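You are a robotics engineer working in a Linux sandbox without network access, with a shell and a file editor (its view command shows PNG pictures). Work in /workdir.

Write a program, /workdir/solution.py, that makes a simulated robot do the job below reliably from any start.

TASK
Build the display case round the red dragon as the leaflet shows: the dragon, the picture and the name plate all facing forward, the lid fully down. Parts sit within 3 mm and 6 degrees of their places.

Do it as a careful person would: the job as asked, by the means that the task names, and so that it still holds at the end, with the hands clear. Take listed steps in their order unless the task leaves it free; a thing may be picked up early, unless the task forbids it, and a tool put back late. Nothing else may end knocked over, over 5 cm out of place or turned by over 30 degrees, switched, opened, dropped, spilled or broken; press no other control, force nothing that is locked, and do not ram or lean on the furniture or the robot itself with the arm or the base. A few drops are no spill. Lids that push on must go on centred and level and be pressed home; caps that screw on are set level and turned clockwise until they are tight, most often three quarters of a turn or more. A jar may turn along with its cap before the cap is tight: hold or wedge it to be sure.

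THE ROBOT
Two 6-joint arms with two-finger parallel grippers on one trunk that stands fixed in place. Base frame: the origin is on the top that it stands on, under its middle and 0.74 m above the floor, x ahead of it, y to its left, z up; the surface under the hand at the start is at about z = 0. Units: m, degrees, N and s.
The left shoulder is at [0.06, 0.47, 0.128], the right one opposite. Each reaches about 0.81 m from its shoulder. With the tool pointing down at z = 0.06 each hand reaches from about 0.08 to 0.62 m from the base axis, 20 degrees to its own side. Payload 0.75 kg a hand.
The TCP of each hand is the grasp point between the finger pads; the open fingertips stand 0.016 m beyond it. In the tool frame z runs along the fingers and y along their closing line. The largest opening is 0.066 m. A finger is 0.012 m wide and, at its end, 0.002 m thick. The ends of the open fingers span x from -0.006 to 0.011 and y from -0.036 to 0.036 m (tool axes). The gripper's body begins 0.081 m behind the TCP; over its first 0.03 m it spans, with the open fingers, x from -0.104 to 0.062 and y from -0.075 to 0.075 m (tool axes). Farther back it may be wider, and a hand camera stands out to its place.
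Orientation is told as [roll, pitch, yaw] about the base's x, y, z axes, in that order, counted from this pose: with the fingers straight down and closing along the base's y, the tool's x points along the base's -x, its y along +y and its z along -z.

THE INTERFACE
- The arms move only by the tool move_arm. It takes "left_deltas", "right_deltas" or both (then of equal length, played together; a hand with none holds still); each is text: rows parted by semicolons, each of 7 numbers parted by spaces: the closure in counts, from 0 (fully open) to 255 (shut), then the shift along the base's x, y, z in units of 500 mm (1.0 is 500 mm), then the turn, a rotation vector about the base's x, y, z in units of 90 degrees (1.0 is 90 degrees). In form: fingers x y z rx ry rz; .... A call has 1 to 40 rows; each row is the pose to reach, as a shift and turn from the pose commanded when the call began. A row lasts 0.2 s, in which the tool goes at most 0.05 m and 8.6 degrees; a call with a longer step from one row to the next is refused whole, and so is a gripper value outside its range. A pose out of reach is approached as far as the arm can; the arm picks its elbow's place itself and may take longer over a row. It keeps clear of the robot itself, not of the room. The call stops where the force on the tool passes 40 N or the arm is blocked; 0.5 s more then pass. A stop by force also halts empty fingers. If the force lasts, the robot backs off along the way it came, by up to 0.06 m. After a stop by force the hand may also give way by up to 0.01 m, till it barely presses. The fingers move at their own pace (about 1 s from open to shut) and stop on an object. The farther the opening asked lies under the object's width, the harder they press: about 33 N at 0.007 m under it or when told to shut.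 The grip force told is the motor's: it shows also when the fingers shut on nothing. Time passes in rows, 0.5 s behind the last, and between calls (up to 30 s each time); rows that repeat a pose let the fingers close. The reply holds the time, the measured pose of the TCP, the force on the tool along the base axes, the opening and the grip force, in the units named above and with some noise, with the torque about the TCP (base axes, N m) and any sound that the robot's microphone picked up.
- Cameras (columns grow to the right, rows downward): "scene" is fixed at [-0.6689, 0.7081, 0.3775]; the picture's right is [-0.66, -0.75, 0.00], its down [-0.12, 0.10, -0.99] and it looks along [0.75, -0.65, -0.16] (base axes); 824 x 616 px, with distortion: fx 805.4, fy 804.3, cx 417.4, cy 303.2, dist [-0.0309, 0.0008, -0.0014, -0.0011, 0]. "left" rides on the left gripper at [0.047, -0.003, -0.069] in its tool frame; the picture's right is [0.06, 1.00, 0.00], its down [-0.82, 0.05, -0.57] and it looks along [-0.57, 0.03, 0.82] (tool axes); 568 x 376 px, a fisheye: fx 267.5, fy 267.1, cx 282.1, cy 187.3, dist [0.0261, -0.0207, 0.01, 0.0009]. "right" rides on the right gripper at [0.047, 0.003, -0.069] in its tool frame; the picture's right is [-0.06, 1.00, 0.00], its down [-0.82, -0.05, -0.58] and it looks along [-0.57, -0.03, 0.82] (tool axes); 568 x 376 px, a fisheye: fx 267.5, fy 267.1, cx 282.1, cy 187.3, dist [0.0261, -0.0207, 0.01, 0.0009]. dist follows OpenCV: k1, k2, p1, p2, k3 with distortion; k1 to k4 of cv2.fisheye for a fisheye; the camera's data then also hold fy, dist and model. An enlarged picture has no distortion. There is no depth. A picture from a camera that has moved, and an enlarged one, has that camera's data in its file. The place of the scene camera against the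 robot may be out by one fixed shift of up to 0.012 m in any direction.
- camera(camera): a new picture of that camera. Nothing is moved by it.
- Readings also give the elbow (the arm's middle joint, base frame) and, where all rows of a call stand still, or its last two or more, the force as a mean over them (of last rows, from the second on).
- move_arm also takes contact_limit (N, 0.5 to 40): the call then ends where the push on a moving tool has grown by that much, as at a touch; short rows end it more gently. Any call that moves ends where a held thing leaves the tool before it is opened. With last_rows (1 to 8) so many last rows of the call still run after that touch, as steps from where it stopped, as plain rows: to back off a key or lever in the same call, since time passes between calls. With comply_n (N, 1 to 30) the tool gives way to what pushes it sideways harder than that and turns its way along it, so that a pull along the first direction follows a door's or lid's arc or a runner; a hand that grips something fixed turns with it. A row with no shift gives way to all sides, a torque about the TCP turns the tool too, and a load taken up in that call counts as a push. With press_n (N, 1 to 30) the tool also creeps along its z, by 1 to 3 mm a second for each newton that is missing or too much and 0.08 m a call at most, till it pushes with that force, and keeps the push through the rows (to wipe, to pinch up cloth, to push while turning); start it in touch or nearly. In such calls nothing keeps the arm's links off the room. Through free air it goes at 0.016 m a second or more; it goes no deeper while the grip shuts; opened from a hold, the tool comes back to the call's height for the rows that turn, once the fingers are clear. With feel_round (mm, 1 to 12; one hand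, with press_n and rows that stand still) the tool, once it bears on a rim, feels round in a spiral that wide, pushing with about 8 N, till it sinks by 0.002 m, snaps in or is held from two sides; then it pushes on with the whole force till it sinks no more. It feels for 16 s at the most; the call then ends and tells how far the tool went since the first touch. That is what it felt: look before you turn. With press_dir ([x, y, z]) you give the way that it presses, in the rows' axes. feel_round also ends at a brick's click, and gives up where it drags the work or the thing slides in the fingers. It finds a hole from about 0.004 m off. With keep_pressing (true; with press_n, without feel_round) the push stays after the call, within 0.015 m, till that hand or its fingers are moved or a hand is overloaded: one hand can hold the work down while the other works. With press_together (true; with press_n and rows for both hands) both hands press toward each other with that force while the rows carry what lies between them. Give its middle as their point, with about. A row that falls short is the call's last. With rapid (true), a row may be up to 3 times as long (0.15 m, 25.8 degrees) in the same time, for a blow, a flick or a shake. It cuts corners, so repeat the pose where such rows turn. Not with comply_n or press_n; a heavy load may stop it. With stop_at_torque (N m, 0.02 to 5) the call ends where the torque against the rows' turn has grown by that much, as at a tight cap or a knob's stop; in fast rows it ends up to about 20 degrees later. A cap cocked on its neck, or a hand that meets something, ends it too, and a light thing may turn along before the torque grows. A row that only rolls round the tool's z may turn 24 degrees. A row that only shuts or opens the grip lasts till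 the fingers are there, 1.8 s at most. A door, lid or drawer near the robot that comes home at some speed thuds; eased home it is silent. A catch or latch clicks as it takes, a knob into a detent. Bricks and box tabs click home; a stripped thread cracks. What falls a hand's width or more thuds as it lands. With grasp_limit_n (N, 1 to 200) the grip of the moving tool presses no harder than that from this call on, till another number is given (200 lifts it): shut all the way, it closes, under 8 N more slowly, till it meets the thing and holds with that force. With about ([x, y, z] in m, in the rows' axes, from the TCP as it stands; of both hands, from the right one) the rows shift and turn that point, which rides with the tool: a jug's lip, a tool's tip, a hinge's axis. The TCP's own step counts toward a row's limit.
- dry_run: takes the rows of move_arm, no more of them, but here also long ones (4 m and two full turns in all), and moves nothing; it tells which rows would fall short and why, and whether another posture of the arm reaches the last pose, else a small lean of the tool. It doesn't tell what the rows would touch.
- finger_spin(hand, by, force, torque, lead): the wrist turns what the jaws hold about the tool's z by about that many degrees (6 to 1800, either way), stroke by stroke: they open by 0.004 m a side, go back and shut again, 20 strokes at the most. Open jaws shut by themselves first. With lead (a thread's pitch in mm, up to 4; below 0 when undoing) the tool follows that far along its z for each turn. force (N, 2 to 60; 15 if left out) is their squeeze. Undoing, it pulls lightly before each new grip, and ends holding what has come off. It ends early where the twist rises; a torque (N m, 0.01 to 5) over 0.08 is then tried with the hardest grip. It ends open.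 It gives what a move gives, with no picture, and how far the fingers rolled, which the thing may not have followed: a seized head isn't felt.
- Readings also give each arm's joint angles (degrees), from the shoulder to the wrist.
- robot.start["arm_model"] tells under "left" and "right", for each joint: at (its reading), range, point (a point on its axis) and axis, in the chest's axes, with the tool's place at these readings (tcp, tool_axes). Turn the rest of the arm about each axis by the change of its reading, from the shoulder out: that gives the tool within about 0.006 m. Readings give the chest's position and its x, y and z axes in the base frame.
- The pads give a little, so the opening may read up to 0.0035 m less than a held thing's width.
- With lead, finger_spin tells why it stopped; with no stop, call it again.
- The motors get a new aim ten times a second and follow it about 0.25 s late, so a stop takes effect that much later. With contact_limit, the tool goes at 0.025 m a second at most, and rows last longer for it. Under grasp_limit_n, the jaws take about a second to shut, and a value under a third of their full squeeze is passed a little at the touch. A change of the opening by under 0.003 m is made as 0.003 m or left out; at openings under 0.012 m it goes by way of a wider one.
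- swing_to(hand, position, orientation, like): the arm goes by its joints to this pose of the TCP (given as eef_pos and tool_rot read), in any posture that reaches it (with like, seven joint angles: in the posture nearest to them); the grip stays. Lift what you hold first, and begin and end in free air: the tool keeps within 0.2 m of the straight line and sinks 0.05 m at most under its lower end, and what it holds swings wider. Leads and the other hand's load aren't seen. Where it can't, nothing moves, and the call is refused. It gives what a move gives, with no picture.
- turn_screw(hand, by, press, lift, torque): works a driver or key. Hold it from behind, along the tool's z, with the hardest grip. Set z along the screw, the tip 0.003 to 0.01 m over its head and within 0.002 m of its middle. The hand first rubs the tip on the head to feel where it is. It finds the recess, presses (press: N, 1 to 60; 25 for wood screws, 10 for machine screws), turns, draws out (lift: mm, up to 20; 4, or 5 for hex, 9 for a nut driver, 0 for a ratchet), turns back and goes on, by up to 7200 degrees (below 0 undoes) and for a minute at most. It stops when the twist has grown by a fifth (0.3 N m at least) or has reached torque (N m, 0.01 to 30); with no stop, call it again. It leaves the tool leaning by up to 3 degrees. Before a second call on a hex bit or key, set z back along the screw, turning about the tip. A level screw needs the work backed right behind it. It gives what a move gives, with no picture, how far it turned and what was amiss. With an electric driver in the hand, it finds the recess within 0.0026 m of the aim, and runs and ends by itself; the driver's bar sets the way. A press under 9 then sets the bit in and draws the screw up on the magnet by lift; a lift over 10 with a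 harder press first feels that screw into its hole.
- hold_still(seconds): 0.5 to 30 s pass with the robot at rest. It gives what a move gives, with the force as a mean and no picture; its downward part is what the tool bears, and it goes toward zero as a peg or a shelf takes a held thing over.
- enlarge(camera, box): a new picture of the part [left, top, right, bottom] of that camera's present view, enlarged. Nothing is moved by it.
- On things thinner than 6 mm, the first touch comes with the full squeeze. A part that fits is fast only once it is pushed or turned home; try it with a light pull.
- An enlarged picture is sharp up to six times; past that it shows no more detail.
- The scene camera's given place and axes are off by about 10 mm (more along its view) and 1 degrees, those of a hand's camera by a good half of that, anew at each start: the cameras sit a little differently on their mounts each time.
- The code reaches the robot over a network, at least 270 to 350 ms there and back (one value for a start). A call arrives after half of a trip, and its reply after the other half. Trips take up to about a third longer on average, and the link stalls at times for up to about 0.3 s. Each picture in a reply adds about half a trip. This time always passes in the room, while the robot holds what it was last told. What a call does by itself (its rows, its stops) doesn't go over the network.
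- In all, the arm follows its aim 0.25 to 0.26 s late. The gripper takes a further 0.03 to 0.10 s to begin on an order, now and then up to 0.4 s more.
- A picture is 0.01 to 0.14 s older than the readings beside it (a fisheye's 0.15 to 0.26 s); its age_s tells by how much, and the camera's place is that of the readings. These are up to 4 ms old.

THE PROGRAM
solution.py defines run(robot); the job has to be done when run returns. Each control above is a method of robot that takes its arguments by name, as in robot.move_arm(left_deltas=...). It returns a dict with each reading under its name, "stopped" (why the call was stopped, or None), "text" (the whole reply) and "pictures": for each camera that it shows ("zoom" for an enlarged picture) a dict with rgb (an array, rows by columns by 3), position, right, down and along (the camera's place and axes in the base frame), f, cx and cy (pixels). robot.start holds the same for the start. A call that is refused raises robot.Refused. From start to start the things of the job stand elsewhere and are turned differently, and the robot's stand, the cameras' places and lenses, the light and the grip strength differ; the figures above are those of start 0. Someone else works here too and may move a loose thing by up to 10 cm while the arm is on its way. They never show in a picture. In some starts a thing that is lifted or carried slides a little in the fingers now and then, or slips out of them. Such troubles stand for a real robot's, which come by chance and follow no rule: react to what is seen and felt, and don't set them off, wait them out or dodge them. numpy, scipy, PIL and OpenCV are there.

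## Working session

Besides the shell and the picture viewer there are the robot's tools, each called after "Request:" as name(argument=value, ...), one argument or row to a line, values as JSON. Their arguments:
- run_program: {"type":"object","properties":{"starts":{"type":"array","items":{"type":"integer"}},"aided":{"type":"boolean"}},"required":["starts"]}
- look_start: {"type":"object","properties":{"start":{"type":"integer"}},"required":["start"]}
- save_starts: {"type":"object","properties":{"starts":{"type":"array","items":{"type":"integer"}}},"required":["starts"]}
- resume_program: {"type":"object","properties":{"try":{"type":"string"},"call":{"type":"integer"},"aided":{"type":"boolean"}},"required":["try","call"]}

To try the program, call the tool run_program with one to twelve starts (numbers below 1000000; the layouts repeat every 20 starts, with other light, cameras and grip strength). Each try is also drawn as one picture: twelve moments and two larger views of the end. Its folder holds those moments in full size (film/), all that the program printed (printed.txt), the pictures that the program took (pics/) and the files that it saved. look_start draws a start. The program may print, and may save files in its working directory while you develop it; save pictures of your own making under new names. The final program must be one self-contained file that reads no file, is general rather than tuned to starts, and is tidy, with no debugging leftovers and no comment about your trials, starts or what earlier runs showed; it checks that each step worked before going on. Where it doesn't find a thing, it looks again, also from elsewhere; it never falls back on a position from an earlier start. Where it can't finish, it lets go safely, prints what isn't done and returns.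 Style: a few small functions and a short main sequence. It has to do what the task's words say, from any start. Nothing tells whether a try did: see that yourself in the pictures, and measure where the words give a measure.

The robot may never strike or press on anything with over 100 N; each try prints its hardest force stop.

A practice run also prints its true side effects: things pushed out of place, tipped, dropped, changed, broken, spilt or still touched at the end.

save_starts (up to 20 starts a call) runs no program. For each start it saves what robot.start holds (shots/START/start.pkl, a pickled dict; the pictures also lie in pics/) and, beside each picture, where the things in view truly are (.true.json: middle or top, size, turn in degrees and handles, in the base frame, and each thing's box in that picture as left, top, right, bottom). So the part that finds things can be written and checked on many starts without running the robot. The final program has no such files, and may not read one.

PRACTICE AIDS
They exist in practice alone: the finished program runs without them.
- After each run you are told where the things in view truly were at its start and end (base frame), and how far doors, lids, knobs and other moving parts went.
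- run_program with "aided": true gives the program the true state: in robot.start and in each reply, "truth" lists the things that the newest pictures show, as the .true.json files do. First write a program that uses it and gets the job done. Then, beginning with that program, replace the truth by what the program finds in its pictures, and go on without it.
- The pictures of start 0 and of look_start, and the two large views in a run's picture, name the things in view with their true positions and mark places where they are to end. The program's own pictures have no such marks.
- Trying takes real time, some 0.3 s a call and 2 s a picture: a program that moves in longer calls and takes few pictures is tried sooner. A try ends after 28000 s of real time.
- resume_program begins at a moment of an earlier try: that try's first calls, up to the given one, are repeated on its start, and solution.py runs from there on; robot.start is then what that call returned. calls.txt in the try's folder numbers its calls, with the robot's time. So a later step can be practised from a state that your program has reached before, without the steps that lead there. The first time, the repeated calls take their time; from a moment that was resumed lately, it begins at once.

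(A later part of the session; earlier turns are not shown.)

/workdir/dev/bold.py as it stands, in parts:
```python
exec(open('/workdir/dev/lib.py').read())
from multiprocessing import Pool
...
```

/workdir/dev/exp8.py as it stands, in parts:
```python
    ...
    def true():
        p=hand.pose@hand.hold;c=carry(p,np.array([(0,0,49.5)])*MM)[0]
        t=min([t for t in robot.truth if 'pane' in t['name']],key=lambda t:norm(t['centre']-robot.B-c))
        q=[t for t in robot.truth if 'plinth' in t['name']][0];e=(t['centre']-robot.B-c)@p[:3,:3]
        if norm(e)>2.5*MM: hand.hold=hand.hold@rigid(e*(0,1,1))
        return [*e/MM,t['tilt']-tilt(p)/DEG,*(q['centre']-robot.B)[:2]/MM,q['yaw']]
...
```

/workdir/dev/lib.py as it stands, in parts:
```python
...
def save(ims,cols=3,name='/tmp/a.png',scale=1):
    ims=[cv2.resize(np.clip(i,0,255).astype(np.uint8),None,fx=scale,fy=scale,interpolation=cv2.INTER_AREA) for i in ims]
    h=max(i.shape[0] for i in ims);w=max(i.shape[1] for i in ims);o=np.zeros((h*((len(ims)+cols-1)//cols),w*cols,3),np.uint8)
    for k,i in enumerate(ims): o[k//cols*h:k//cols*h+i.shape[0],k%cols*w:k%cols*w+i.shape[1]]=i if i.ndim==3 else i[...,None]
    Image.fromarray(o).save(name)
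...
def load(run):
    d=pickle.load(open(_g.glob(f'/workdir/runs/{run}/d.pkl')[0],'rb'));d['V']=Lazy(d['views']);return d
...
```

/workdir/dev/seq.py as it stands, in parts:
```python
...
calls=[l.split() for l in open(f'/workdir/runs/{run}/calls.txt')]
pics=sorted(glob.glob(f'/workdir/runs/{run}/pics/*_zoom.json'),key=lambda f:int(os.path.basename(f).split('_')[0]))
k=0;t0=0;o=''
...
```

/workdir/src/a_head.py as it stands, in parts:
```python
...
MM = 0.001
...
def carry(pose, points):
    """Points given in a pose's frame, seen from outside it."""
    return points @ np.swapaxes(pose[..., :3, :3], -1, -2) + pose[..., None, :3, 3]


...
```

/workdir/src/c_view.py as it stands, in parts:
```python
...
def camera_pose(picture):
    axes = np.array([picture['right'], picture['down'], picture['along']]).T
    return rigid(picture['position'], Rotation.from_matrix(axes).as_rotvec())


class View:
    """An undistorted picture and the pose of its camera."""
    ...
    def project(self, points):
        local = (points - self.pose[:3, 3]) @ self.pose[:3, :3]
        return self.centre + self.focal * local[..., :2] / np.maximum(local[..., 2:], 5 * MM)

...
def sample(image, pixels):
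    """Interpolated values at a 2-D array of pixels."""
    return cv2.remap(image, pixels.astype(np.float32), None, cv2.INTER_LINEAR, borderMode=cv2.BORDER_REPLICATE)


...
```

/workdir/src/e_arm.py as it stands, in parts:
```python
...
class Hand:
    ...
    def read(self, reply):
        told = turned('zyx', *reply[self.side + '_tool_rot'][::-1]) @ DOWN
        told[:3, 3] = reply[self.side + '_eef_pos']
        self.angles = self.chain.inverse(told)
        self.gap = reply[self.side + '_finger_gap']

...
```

Request:
run_program(
  starts=[710,711,712,713,714,715,716,717,718,719],
)

```text
start 710: the program ran to its end; ended at 716 s after 475 calls; force stops 0; side effects: none; picture: runs/073_start710/film.png
truly, at the start (base frame, m): dragon figurine middle [0.233, -0.068, 0.049], turned -117.0 degrees; name plate middle [0.423, -0.232, 0.02], turned 170.0 degrees; backdrop panel middle [0.429, 0.23, 0.058], turned -90.0 degrees; acrylic pane middle [0.369, 0.23, 0.058], turned -90.0 degrees; acrylic pane middle [0.309, 0.23, 0.058], turned -90.0 degrees; acrylic pane middle [0.249, 0.23, 0.058], turned -90.0 degrees; case lid middle [0.403, -0.123, 0.025], turned -13.0 degrees; case plinth middle [0.336, 0.045, 0.073], turned -90.0 degrees; work board middle [0.34, 0.045, 0.016], turned -90.0 degrees; display case leaflet middle [0.6, 0.045, 0.133], turned -90.0 degrees
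truly, at the end (base frame, m): dragon figurine middle [0.352, 0.043, 0.075], turned -91.0 degrees; name plate middle [0.274, 0.045, 0.043], turned -90.0 degrees; backdrop panel middle [0.4, 0.045, 0.088], turned -90.0 degrees; acrylic pane middle [0.35, 0.094, 0.088], turned 180.0 degrees; acrylic pane middle [0.3, 0.044, 0.088], turned 90.0 degrees; acrylic pane middle [0.35, -0.006, 0.088], turned 0.0 degrees; case lid middle [0.35, 0.045, 0.147], turned 90.0 degrees
The display case is built.

start 711: the program ran to its end; ended at 886 s after 531 calls; force stops 0; side effects: none; picture: runs/073_start711/film.png
truly, at the start (base frame, m): dragon figurine middle [0.116, -0.228, 0.049], turned -46.0 degrees; name plate middle [0.081, -0.013, 0.008], turned -117.0 degrees; backdrop panel middle [0.329, 0.18, 0.058], turned -90.0 degrees; acrylic pane middle [0.269, 0.18, 0.058], turned -90.0 degrees; acrylic pane middle [0.209, 0.18, 0.058], turned -90.0 degrees; acrylic pane middle [0.149, 0.18, 0.058], turned -90.0 degrees; case lid middle [0.295, -0.19, 0.025], turned -90.0 degrees; display case leaflet middle [0.503, -0.071, 0.133], turned -89.0 degrees; case plinth middle [0.236, -0.005, 0.073], turned -90.0 degrees; work board middle [0.24, -0.005, 0.016], turned -90.0 degrees
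truly, at the end (base frame, m): dragon figurine middle [0.251, -0.006, 0.075], turned -91.0 degrees; name plate middle [0.174, -0.005, 0.043], turned -90.0 degrees; backdrop panel middle [0.3, -0.005, 0.088], turned -90.0 degrees; acrylic pane middle [0.25, 0.045, 0.088], turned 180.0 degrees; acrylic pane middle [0.2, -0.005, 0.088], turned -90.0 degrees; acrylic pane middle [0.25, -0.055, 0.088], turned 180.0 degrees; case lid middle [0.25, -0.005, 0.147], turned 90.0 degrees
The display case is built.

start 712: the program ran to its end; ended at 982 s after 671 calls; force stops 0; side effects: none; picture: runs/073_start712/film.png
truly, at the start (base frame, m): dragon figurine middle [0.154, -0.16, 0.049], turned 48.0 degrees; name plate middle [0.242, -0.152, 0.02], turned -56.0 degrees; backdrop panel middle [0.379, 0.23, 0.058], turned -90.0 degrees; acrylic pane middle [0.319, 0.23, 0.058], turned -90.0 degrees; acrylic pane middle [0.259, 0.23, 0.058], turned -90.0 degrees; acrylic pane middle [0.199, 0.23, 0.058], turned -90.0 degrees; case lid middle [0.342, -0.18, 0.025], turned 97.0 degrees; case plinth middle [0.286, 0.045, 0.073], turned -90.0 degrees; work board middle [0.29, 0.045, 0.016], turned -90.0 degrees; display case leaflet middle [0.554, 0.092, 0.133], turned -90.0 degrees
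truly, at the end (base frame, m): dragon figurine middle [0.3, 0.044, 0.075], turned -90.0 degrees; name plate middle [0.224, 0.045, 0.043], turned -90.0 degrees; backdrop panel middle [0.349, 0.046, 0.088], turned -90.0 degrees; acrylic pane middle [0.299, 0.096, 0.088], turned -180.0 degrees; acrylic pane middle [0.249, 0.046, 0.088], turned 90.0 degrees; acrylic pane middle [0.3, -0.005, 0.088], turned 0.0 degrees; case lid middle [0.299, 0.045, 0.147], turned 0.0 degrees
The display case is built.

start 713: the program ran to its end; ended at 799 s after 511 calls; force stops 0; side effects: none; picture: runs/073_start713/film.png
truly, at the start (base frame, m): dragon figurine middle [0.119, -0.12, 0.049], turned 177.0 degrees; name plate middle [0.319, -0.27, 0.02], turned -156.0 degrees; backdrop panel middle [0.329, 0.18, 0.058], turned -90.0 degrees; acrylic pane middle [0.269, 0.18, 0.058], turned -90.0 degrees; acrylic pane middle [0.209, 0.18, 0.058], turned -90.0 degrees; acrylic pane middle [0.149, 0.18, 0.058], turned -90.0 degrees; case lid middle [0.311, -0.155, 0.025], turned -179.0 degrees; case plinth middle [0.236, -0.005, 0.073], turned -90.0 degrees; display case leaflet middle [0.501, 0.037, 0.133], turned -91.0 degrees; work board middle [0.24, -0.005, 0.016], turned -90.0 degrees
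truly, at the end (base frame, m): dragon figurine middle [0.251, -0.005, 0.075], turned -90.0 degrees; name plate middle [0.174, -0.005, 0.043], turned -90.0 degrees; backdrop panel middle [0.3, -0.005, 0.088], turned -90.0 degrees; acrylic pane middle [0.25, 0.045, 0.088], turned 0.0 degrees; acrylic pane middle [0.2, -0.005, 0.088], turned -90.0 degrees; acrylic pane middle [0.25, -0.055, 0.088], turned 180.0 degrees; case lid middle [0.25, -0.005, 0.147], turned 0.0 degrees
Trying again: the lid is no longer where it was.
The display case is built.

start 714: the program ran to its end; ended at 752 s after 477 calls; force stops 0; side effects: none; picture: runs/073_start714/film.png
truly, at the start (base frame, m): dragon figurine middle [0.327, -0.284, 0.049], turned -107.0 degrees; name plate middle [0.134, -0.223, 0.02], turned -150.0 degrees; backdrop panel middle [0.329, 0.18, 0.058], turned -90.0 degrees; acrylic pane middle [0.269, 0.18, 0.058], turned -90.0 degrees; acrylic pane middle [0.209, 0.18, 0.058], turned -90.0 degrees; acrylic pane middle [0.149, 0.18, 0.058], turned -90.0 degrees; case lid middle [0.271, -0.165, 0.025], turned 88.0 degrees; display case leaflet middle [0.505, 0.043, 0.133], turned -89.0 degrees; case plinth middle [0.236, -0.005, 0.073], turned -90.0 degrees; work board middle [0.24, -0.005, 0.016], turned -90.0 degrees
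truly, at the end (base frame, m): dragon figurine middle [0.251, -0.006, 0.075], turned -90.0 degrees; name plate middle [0.174, -0.005, 0.043], turned -90.0 degrees; backdrop panel middle [0.301, -0.006, 0.088], turned -90.0 degrees; acrylic pane middle [0.251, 0.045, 0.088], turned 0.0 degrees; acrylic pane middle [0.201, -0.005, 0.088], turned -90.0 degrees; acrylic pane middle [0.25, -0.055, 0.088], turned 180.0 degrees; case lid middle [0.251, -0.005, 0.147], turned 0.0 degrees
The display case is built.

start 715: the program ran to its end; ended at 735 s after 483 calls; force stops 0; side effects: none; picture: runs/073_start715/film.png
truly, at the start (base frame, m): dragon figurine middle [0.167, 0.057, 0.049], turned -84.0 degrees; name plate middle [0.16, -0.097, 0.02], turned 178.0 degrees; backdrop panel middle [0.379, 0.28, 0.058], turned -90.0 degrees; acrylic pane middle [0.319, 0.28, 0.058], turned -90.0 degrees; acrylic pane middle [0.259, 0.28, 0.058], turned -90.0 degrees; acrylic pane middle [0.199, 0.28, 0.058], turned -90.0 degrees; case lid middle [0.33, -0.07, 0.025], turned -82.0 degrees; case plinth middle [0.286, 0.095, 0.073], turned -90.0 degrees; work board middle [0.29, 0.095, 0.016], turned -90.0 degrees; display case leaflet middle [0.552, 0.069, 0.133], turned -91.0 degrees
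truly, at the end (base frame, m): dragon figurine middle [0.3, 0.093, 0.075], turned -90.0 degrees; name plate middle [0.224, 0.094, 0.043], turned -90.0 degrees; backdrop panel middle [0.35, 0.094, 0.088], turned -90.0 degrees; acrylic pane middle [0.3, 0.144, 0.088], turned 0.0 degrees; acrylic pane middle [0.25, 0.094, 0.088], turned -90.0 degrees; acrylic pane middle [0.3, 0.044, 0.088], turned 0.0 degrees; case lid middle [0.3, 0.094, 0.147], turned -180.0 degrees; case plinth middle [0.286, 0.094, 0.073], turned -90.0 degrees; work board middle [0.29, 0.095, 0.016], turned -90.0 degrees
The display case is built.

start 716: the program ran to its end; ended at 797 s after 472 calls; force stops 0; side effects: none; picture: runs/073_start716/film.png
truly, at the start (base frame, m): dragon figurine middle [0.169, -0.182, 0.049], turned 173.0 degrees; name plate middle [0.142, -0.092, 0.018], turned 158.0 degrees; backdrop panel middle [0.379, 0.23, 0.058], turned -90.0 degrees; acrylic pane middle [0.319, 0.23, 0.058], turned -90.0 degrees; acrylic pane middle [0.259, 0.23, 0.058], turned -90.0 degrees; acrylic pane middle [0.199, 0.23, 0.058], turned -90.0 degrees; case lid middle [0.35, -0.168, 0.025], turned -80.0 degrees; case plinth middle [0.286, 0.045, 0.073], turned -90.0 degrees; work board middle [0.29, 0.045, 0.016], turned -90.0 degrees; display case leaflet middle [0.553, -0.006, 0.133], turned -90.0 degrees
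truly, at the end (base frame, m): dragon figurine middle [0.301, 0.044, 0.075], turned -90.0 degrees; name plate middle [0.224, 0.046, 0.043], turned -90.0 degrees; backdrop panel middle [0.35, 0.045, 0.088], turned -90.0 degrees; acrylic pane middle [0.301, 0.095, 0.088], turned -180.0 degrees; acrylic pane middle [0.251, 0.045, 0.088], turned 90.0 degrees; acrylic pane middle [0.3, -0.005, 0.088], turned 0.0 degrees; case lid middle [0.301, 0.045, 0.147], turned 180.0 degrees
The display case is built.

start 717: the program ran to its end; ended at 879 s after 543 calls; force stops 0; side effects: none; picture: runs/073_start717/film.png
truly, at the start (base frame, m): dragon figurine middle [0.103, -0.027, 0.049], turned -83.0 degrees; name plate middle [0.114, 0.115, 0.02], turned -143.0 degrees; backdrop panel middle [0.329, 0.23, 0.058], turned -90.0 degrees; acrylic pane middle [0.269, 0.23, 0.058], turned -90.0 degrees; acrylic pane middle [0.209, 0.23, 0.058], turned -90.0 degrees; acrylic pane middle [0.149, 0.23, 0.058], turned -90.0 degrees; case lid middle [0.264, -0.099, 0.025], turned 0.0 degrees; case plinth middle [0.236, 0.045, 0.073], turned -90.0 degrees; work board middle [0.24, 0.045, 0.016], turned -90.0 degrees; display case leaflet middle [0.499, 0.062, 0.133], turned -88.0 degrees
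truly, at the end (base frame, m): dragon figurine middle [0.251, 0.043, 0.075], turned -91.0 degrees; name plate middle [0.174, 0.045, 0.043], turned -90.0 degrees; backdrop panel middle [0.299, 0.046, 0.088], turned -90.0 degrees; acrylic pane middle [0.25, 0.095, 0.088], turned 0.0 degrees; acrylic pane middle [0.199, 0.045, 0.088], turned 90.0 degrees; acrylic pane middle [0.25, -0.005, 0.088], turned 0.0 degrees; case lid middle [0.25, 0.046, 0.147], turned -90.0 degrees
The display case is built.

start 718: the program ran to its end; ended at 707 s after 456 calls; force stops 0; side effects: none; picture: runs/073_start718/film.png
truly, at the start (base frame, m): dragon figurine middle [0.145, -0.146, 0.049], turned 178.0 degrees; name plate middle [0.116, -0.076, 0.02], turned -38.0 degrees; backdrop panel middle [0.329, 0.18, 0.058], turned -90.0 degrees; acrylic pane middle [0.269, 0.18, 0.058], turned -90.0 degrees; acrylic pane middle [0.209, 0.18, 0.058], turned -90.0 degrees; acrylic pane middle [0.149, 0.18, 0.058], turned -90.0 degrees; case lid middle [0.315, -0.211, 0.025], turned 77.0 degrees; case plinth middle [0.236, -0.005, 0.073], turned -90.0 degrees; display case leaflet middle [0.5, -0.005, 0.133], turned -90.0 degrees; work board middle [0.24, -0.005, 0.016], turned -90.0 degrees
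truly, at the end (base frame, m): dragon figurine middle [0.251, -0.005, 0.075], turned -90.0 degrees; name plate middle [0.174, -0.004, 0.043], turned -90.0 degrees; backdrop panel middle [0.3, -0.004, 0.088], turned -90.0 degrees; acrylic pane middle [0.25, 0.046, 0.088], turned 0.0 degrees; acrylic pane middle [0.2, -0.004, 0.088], turned 90.0 degrees; acrylic pane middle [0.25, -0.055, 0.088], turned -180.0 degrees; case lid middle [0.25, -0.005, 0.147], turned 0.0 degrees
The display case is built.

start 719: the program ran to its end; ended at 844 s after 529 calls; force stops 0; side effects: none; picture: runs/073_start719/film.png
truly, at the start (base frame, m): dragon figurine middle [0.27, -0.266, 0.045], turned 81.0 degrees; name plate middle [0.166, -0.166, 0.02], turned -122.0 degrees; backdrop panel middle [0.379, 0.23, 0.058], turned -90.0 degrees; acrylic pane middle [0.319, 0.23, 0.058], turned -90.0 degrees; acrylic pane middle [0.259, 0.23, 0.058], turned -90.0 degrees; acrylic pane middle [0.199, 0.23, 0.058], turned -90.0 degrees; case lid middle [0.366, -0.111, 0.025], turned -178.0 degrees; case plinth middle [0.286, 0.045, 0.073], turned -90.0 degrees; work board middle [0.29, 0.045, 0.016], turned -90.0 degrees; display case leaflet middle [0.55, 0.045, 0.133], turned -90.0 degrees
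truly, at the end (base frame, m): dragon figurine middle [0.301, 0.044, 0.075], turned -90.0 degrees; name plate middle [0.224, 0.045, 0.043], turned -90.0 degrees; backdrop panel middle [0.349, 0.046, 0.088], turned -90.0 degrees; acrylic pane middle [0.3, 0.095, 0.088], turned -180.0 degrees; acrylic pane middle [0.25, 0.045, 0.088], turned 90.0 degrees; acrylic pane middle [0.3, -0.005, 0.088], turned 0.0 degrees; case lid middle [0.3, 0.046, 0.147], turned 90.0 degrees
The display case is built.
```

```bash
cd /workdir; cat > /tmp/c.py <<'E'
exec(open('/workdir/dev/lib.py').read())
import json,os
ims=[]
for s in range(700,720):
    run=_g.glob(f'/workdir/runs/07[23]_start{s}')[0]
    T=json.load(open(f'/workdir/shots/{s%20}/pics/000_scene.true.json'))['things'];B=np.array([t for t in T if t['name']=='work board'][0]['centre'])*[1,1,0]
    pics=sorted(_g.glob(run+'/pics/*_zoom.json'),key=lambda f:int(os.path.basename(f).split('_')[0]));best=None
    for f in pics:
        j=json.load(open(f));c=camera_pose(j);p=B+(-.0695,0,.045);l=carry(inv(c),p[None])[0]
        if j['f']>450 and l[2]>0 and norm(l[:2])/l[2]<.15 and c[0,3]<p[0]: best=f,j,c,p
    f,j,c,p=best;j['rgb']=np.array(Image.open(f[:-4]+'png').convert('RGB'));v=View(j,c)
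    z,y=np.mgrid[35:-35:-.5,50:-50:-.5]*MM
    im=sample(v.rgb,v.project(p+np.stack([0*y,y,z],-1)));im=(255*(im/255)**.6).astype(np.uint8);cv2.putText(im,str(s),(2,12),0,.45,(255,255,255),1);ims.append(im)
save(ims,5)
E
python /tmp/c.py; grep -n -i "stop\|left the" runs/072_start708/calls.txt runs/072_start709/calls.txt | head; ls runs/072_start709
```

```text
calls.txt
film
film.png
pics
printed.txt
solution.pyTraceback (most recent call last):
  File "/tmp/c.py", line 11, in <module>
    f,j,c,p=best;j['rgb']=np.array(Image.open(f[:-4]+'png').convert('RGB'));v=View(j,c)
    ^^^^^^^
TypeError: cannot unpack non-iterable NoneType object
```

View /tmp/a.png

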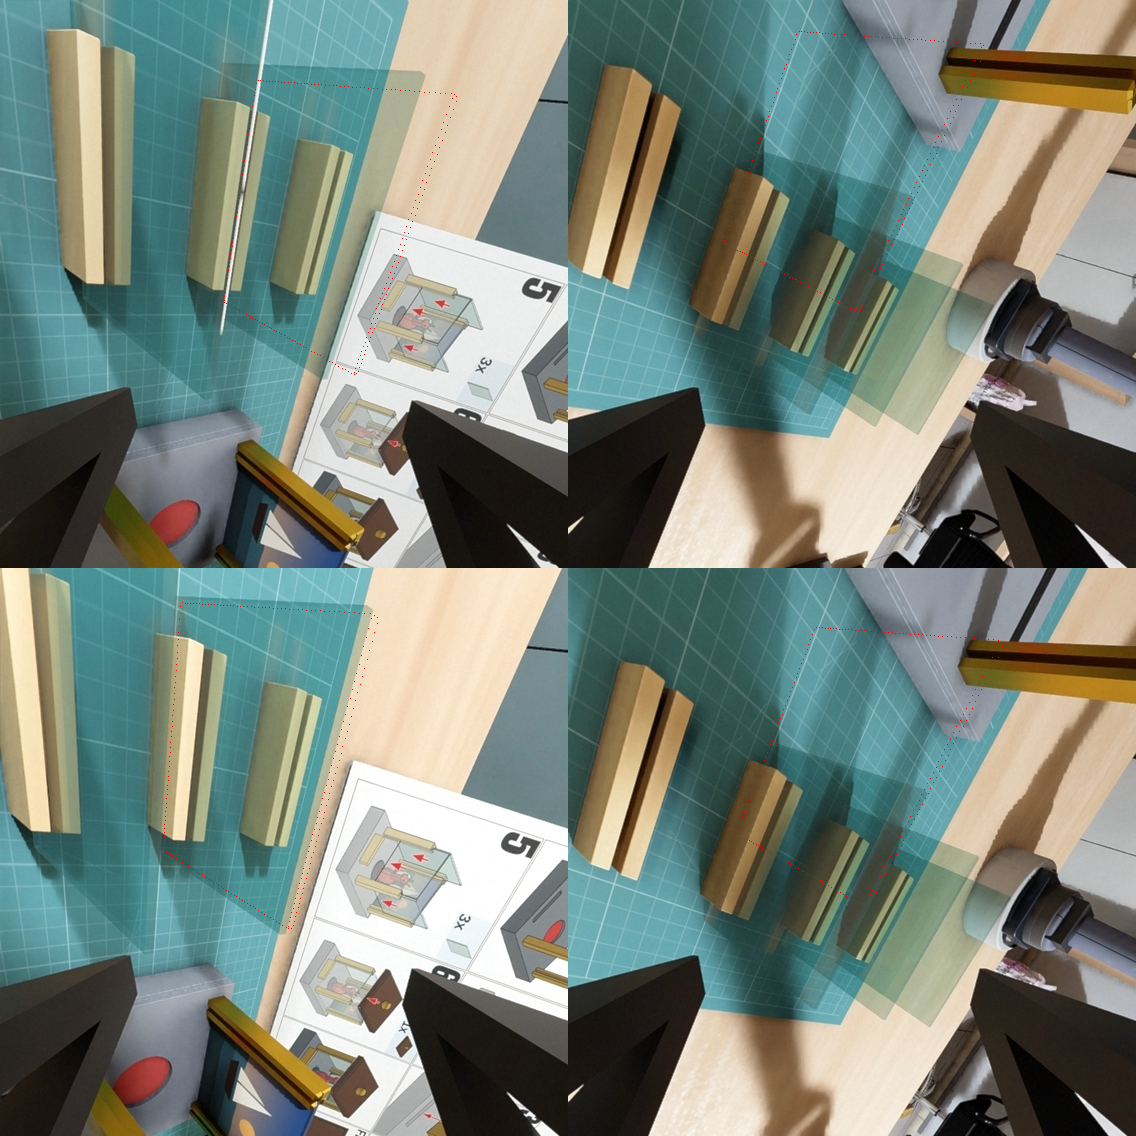

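```bash
cd /workdir && rm /tmp/a.png; sed -i "s/if j\['f'\]>450 and l\[2\]>0 and norm(l\[:2\])\/l\[2\]<.15 and c\[0,3\]<p\[0\]/if j['f']>430 and l[2]>0 and norm(l[:2])\/l[2]<.3 and c[0,3]<p[0]/; s/35:-35:-.5,50:-50:-.5/45:-45:-.5,60:-60:-.5/" /tmp/c.py; sed -i "s/^    f,j,c,p=best;/    if best is None: print('none',s,len(pics));continue\n    f,j,c,p=best;/" /tmp/c.py; python /tmp/c.py; ls -la /tmp/a.png
```

```text
none 700 101
none 701 110
none 702 99
none 705 104
none 707 100
none 709 119
none 710 101
none 712 118
none 713 115
none 714 101
none 715 100
none 717 113
none 718 98
none 719 107
-rw-r--r-- 1 agent agent 157262 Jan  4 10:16 /tmp/a.png
```

```bash
cd /workdir && rm /tmp/a.png; sed -i "s/norm(l\[:2\])\/l\[2\]<.3/norm(l[:2]\/l[2]*j['f']+(j['cx'],j['cy'])-np.array(Image.open(f[:-4]+'png').size)\/2)<150/" /tmp/c.py; python /tmp/c.py; ls -la /tmp/a.png
```

```text
-rw-r--r-- 1 agent agent 1050125 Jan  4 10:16 /tmp/a.png
```

View /tmp/a.png

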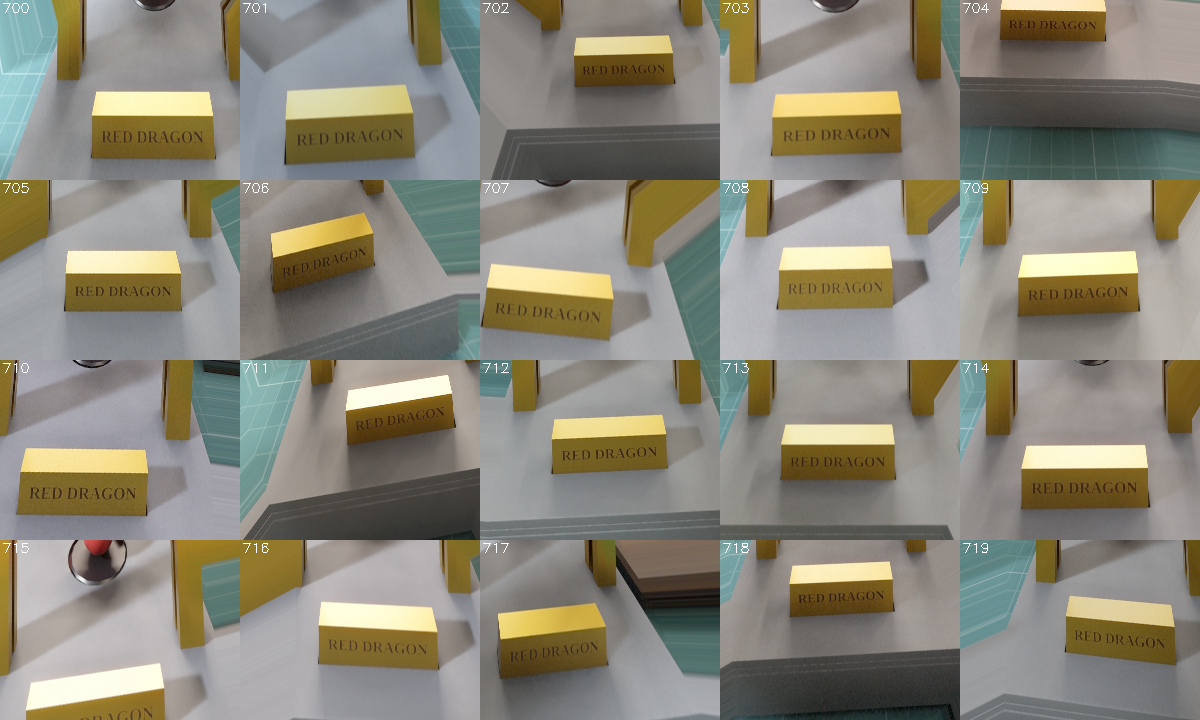

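```bash
cd /workdir; cmp solution.py bak/final_F.py && cmp solution.py runs/073_start719/solution.py && echo same; cat > /tmp/c.py <<'E'
exec(open('/workdir/dev/lib.py').read())
import os
ims=[]
for s,rng in ((708,list(range(29,56,2))+list(range(-26,0,2))),(709,range(42,63))):
    pics=sorted(_g.glob(f'/workdir/runs/072_start{s}/pics/*_zoom.png'),key=lambda f:int(os.path.basename(f).split('_')[0]))
    for k in rng:
        im=cv2.resize(np.array(Image.open(pics[k]).convert('RGB')),(160,160),interpolation=cv2.INTER_AREA);cv2.putText(im,f'{s}:'+os.path.basename(pics[k]).split('_')[0],(2,12),0,.42,(255,255,0),1);ims.append(im)
save(ims,8)
E
python /tmp/c.py
```

```text
same
```

View /tmp/a.png

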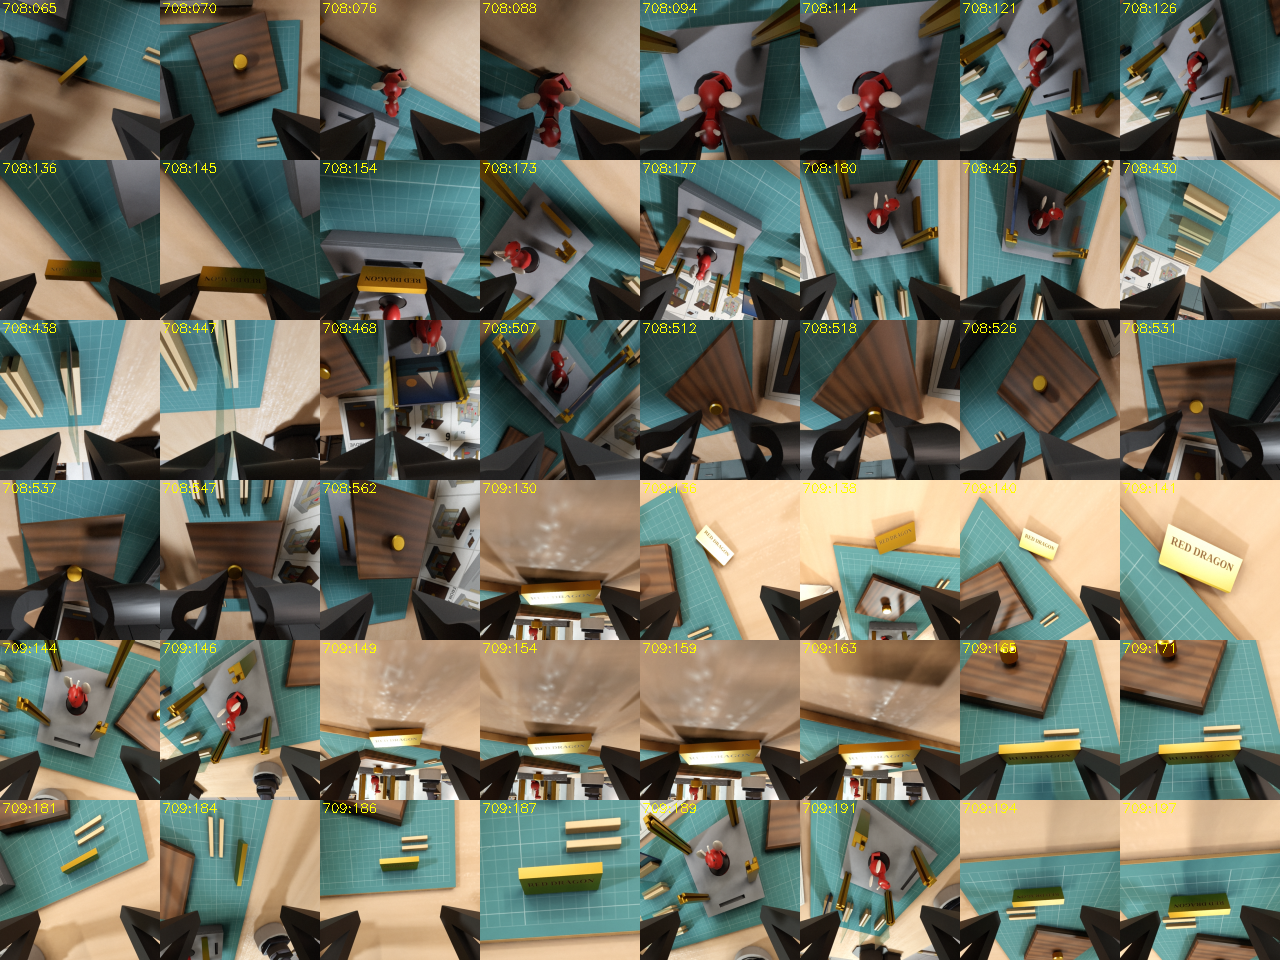

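```bash
cd /workdir && cmp solution.py bak/final_F.py && echo identical && python -m py_compile solution.py && echo compiles && wc -l solution.py && grep -nE "truth|open\(|imread|pickle|imwrite|\.save\(" solution.py; ls -t | head -20
```

```text
identical
compiles
1532 solution.py
__pycache__
runs
bak
solution.py
dev
src
shots
pics
start0
```

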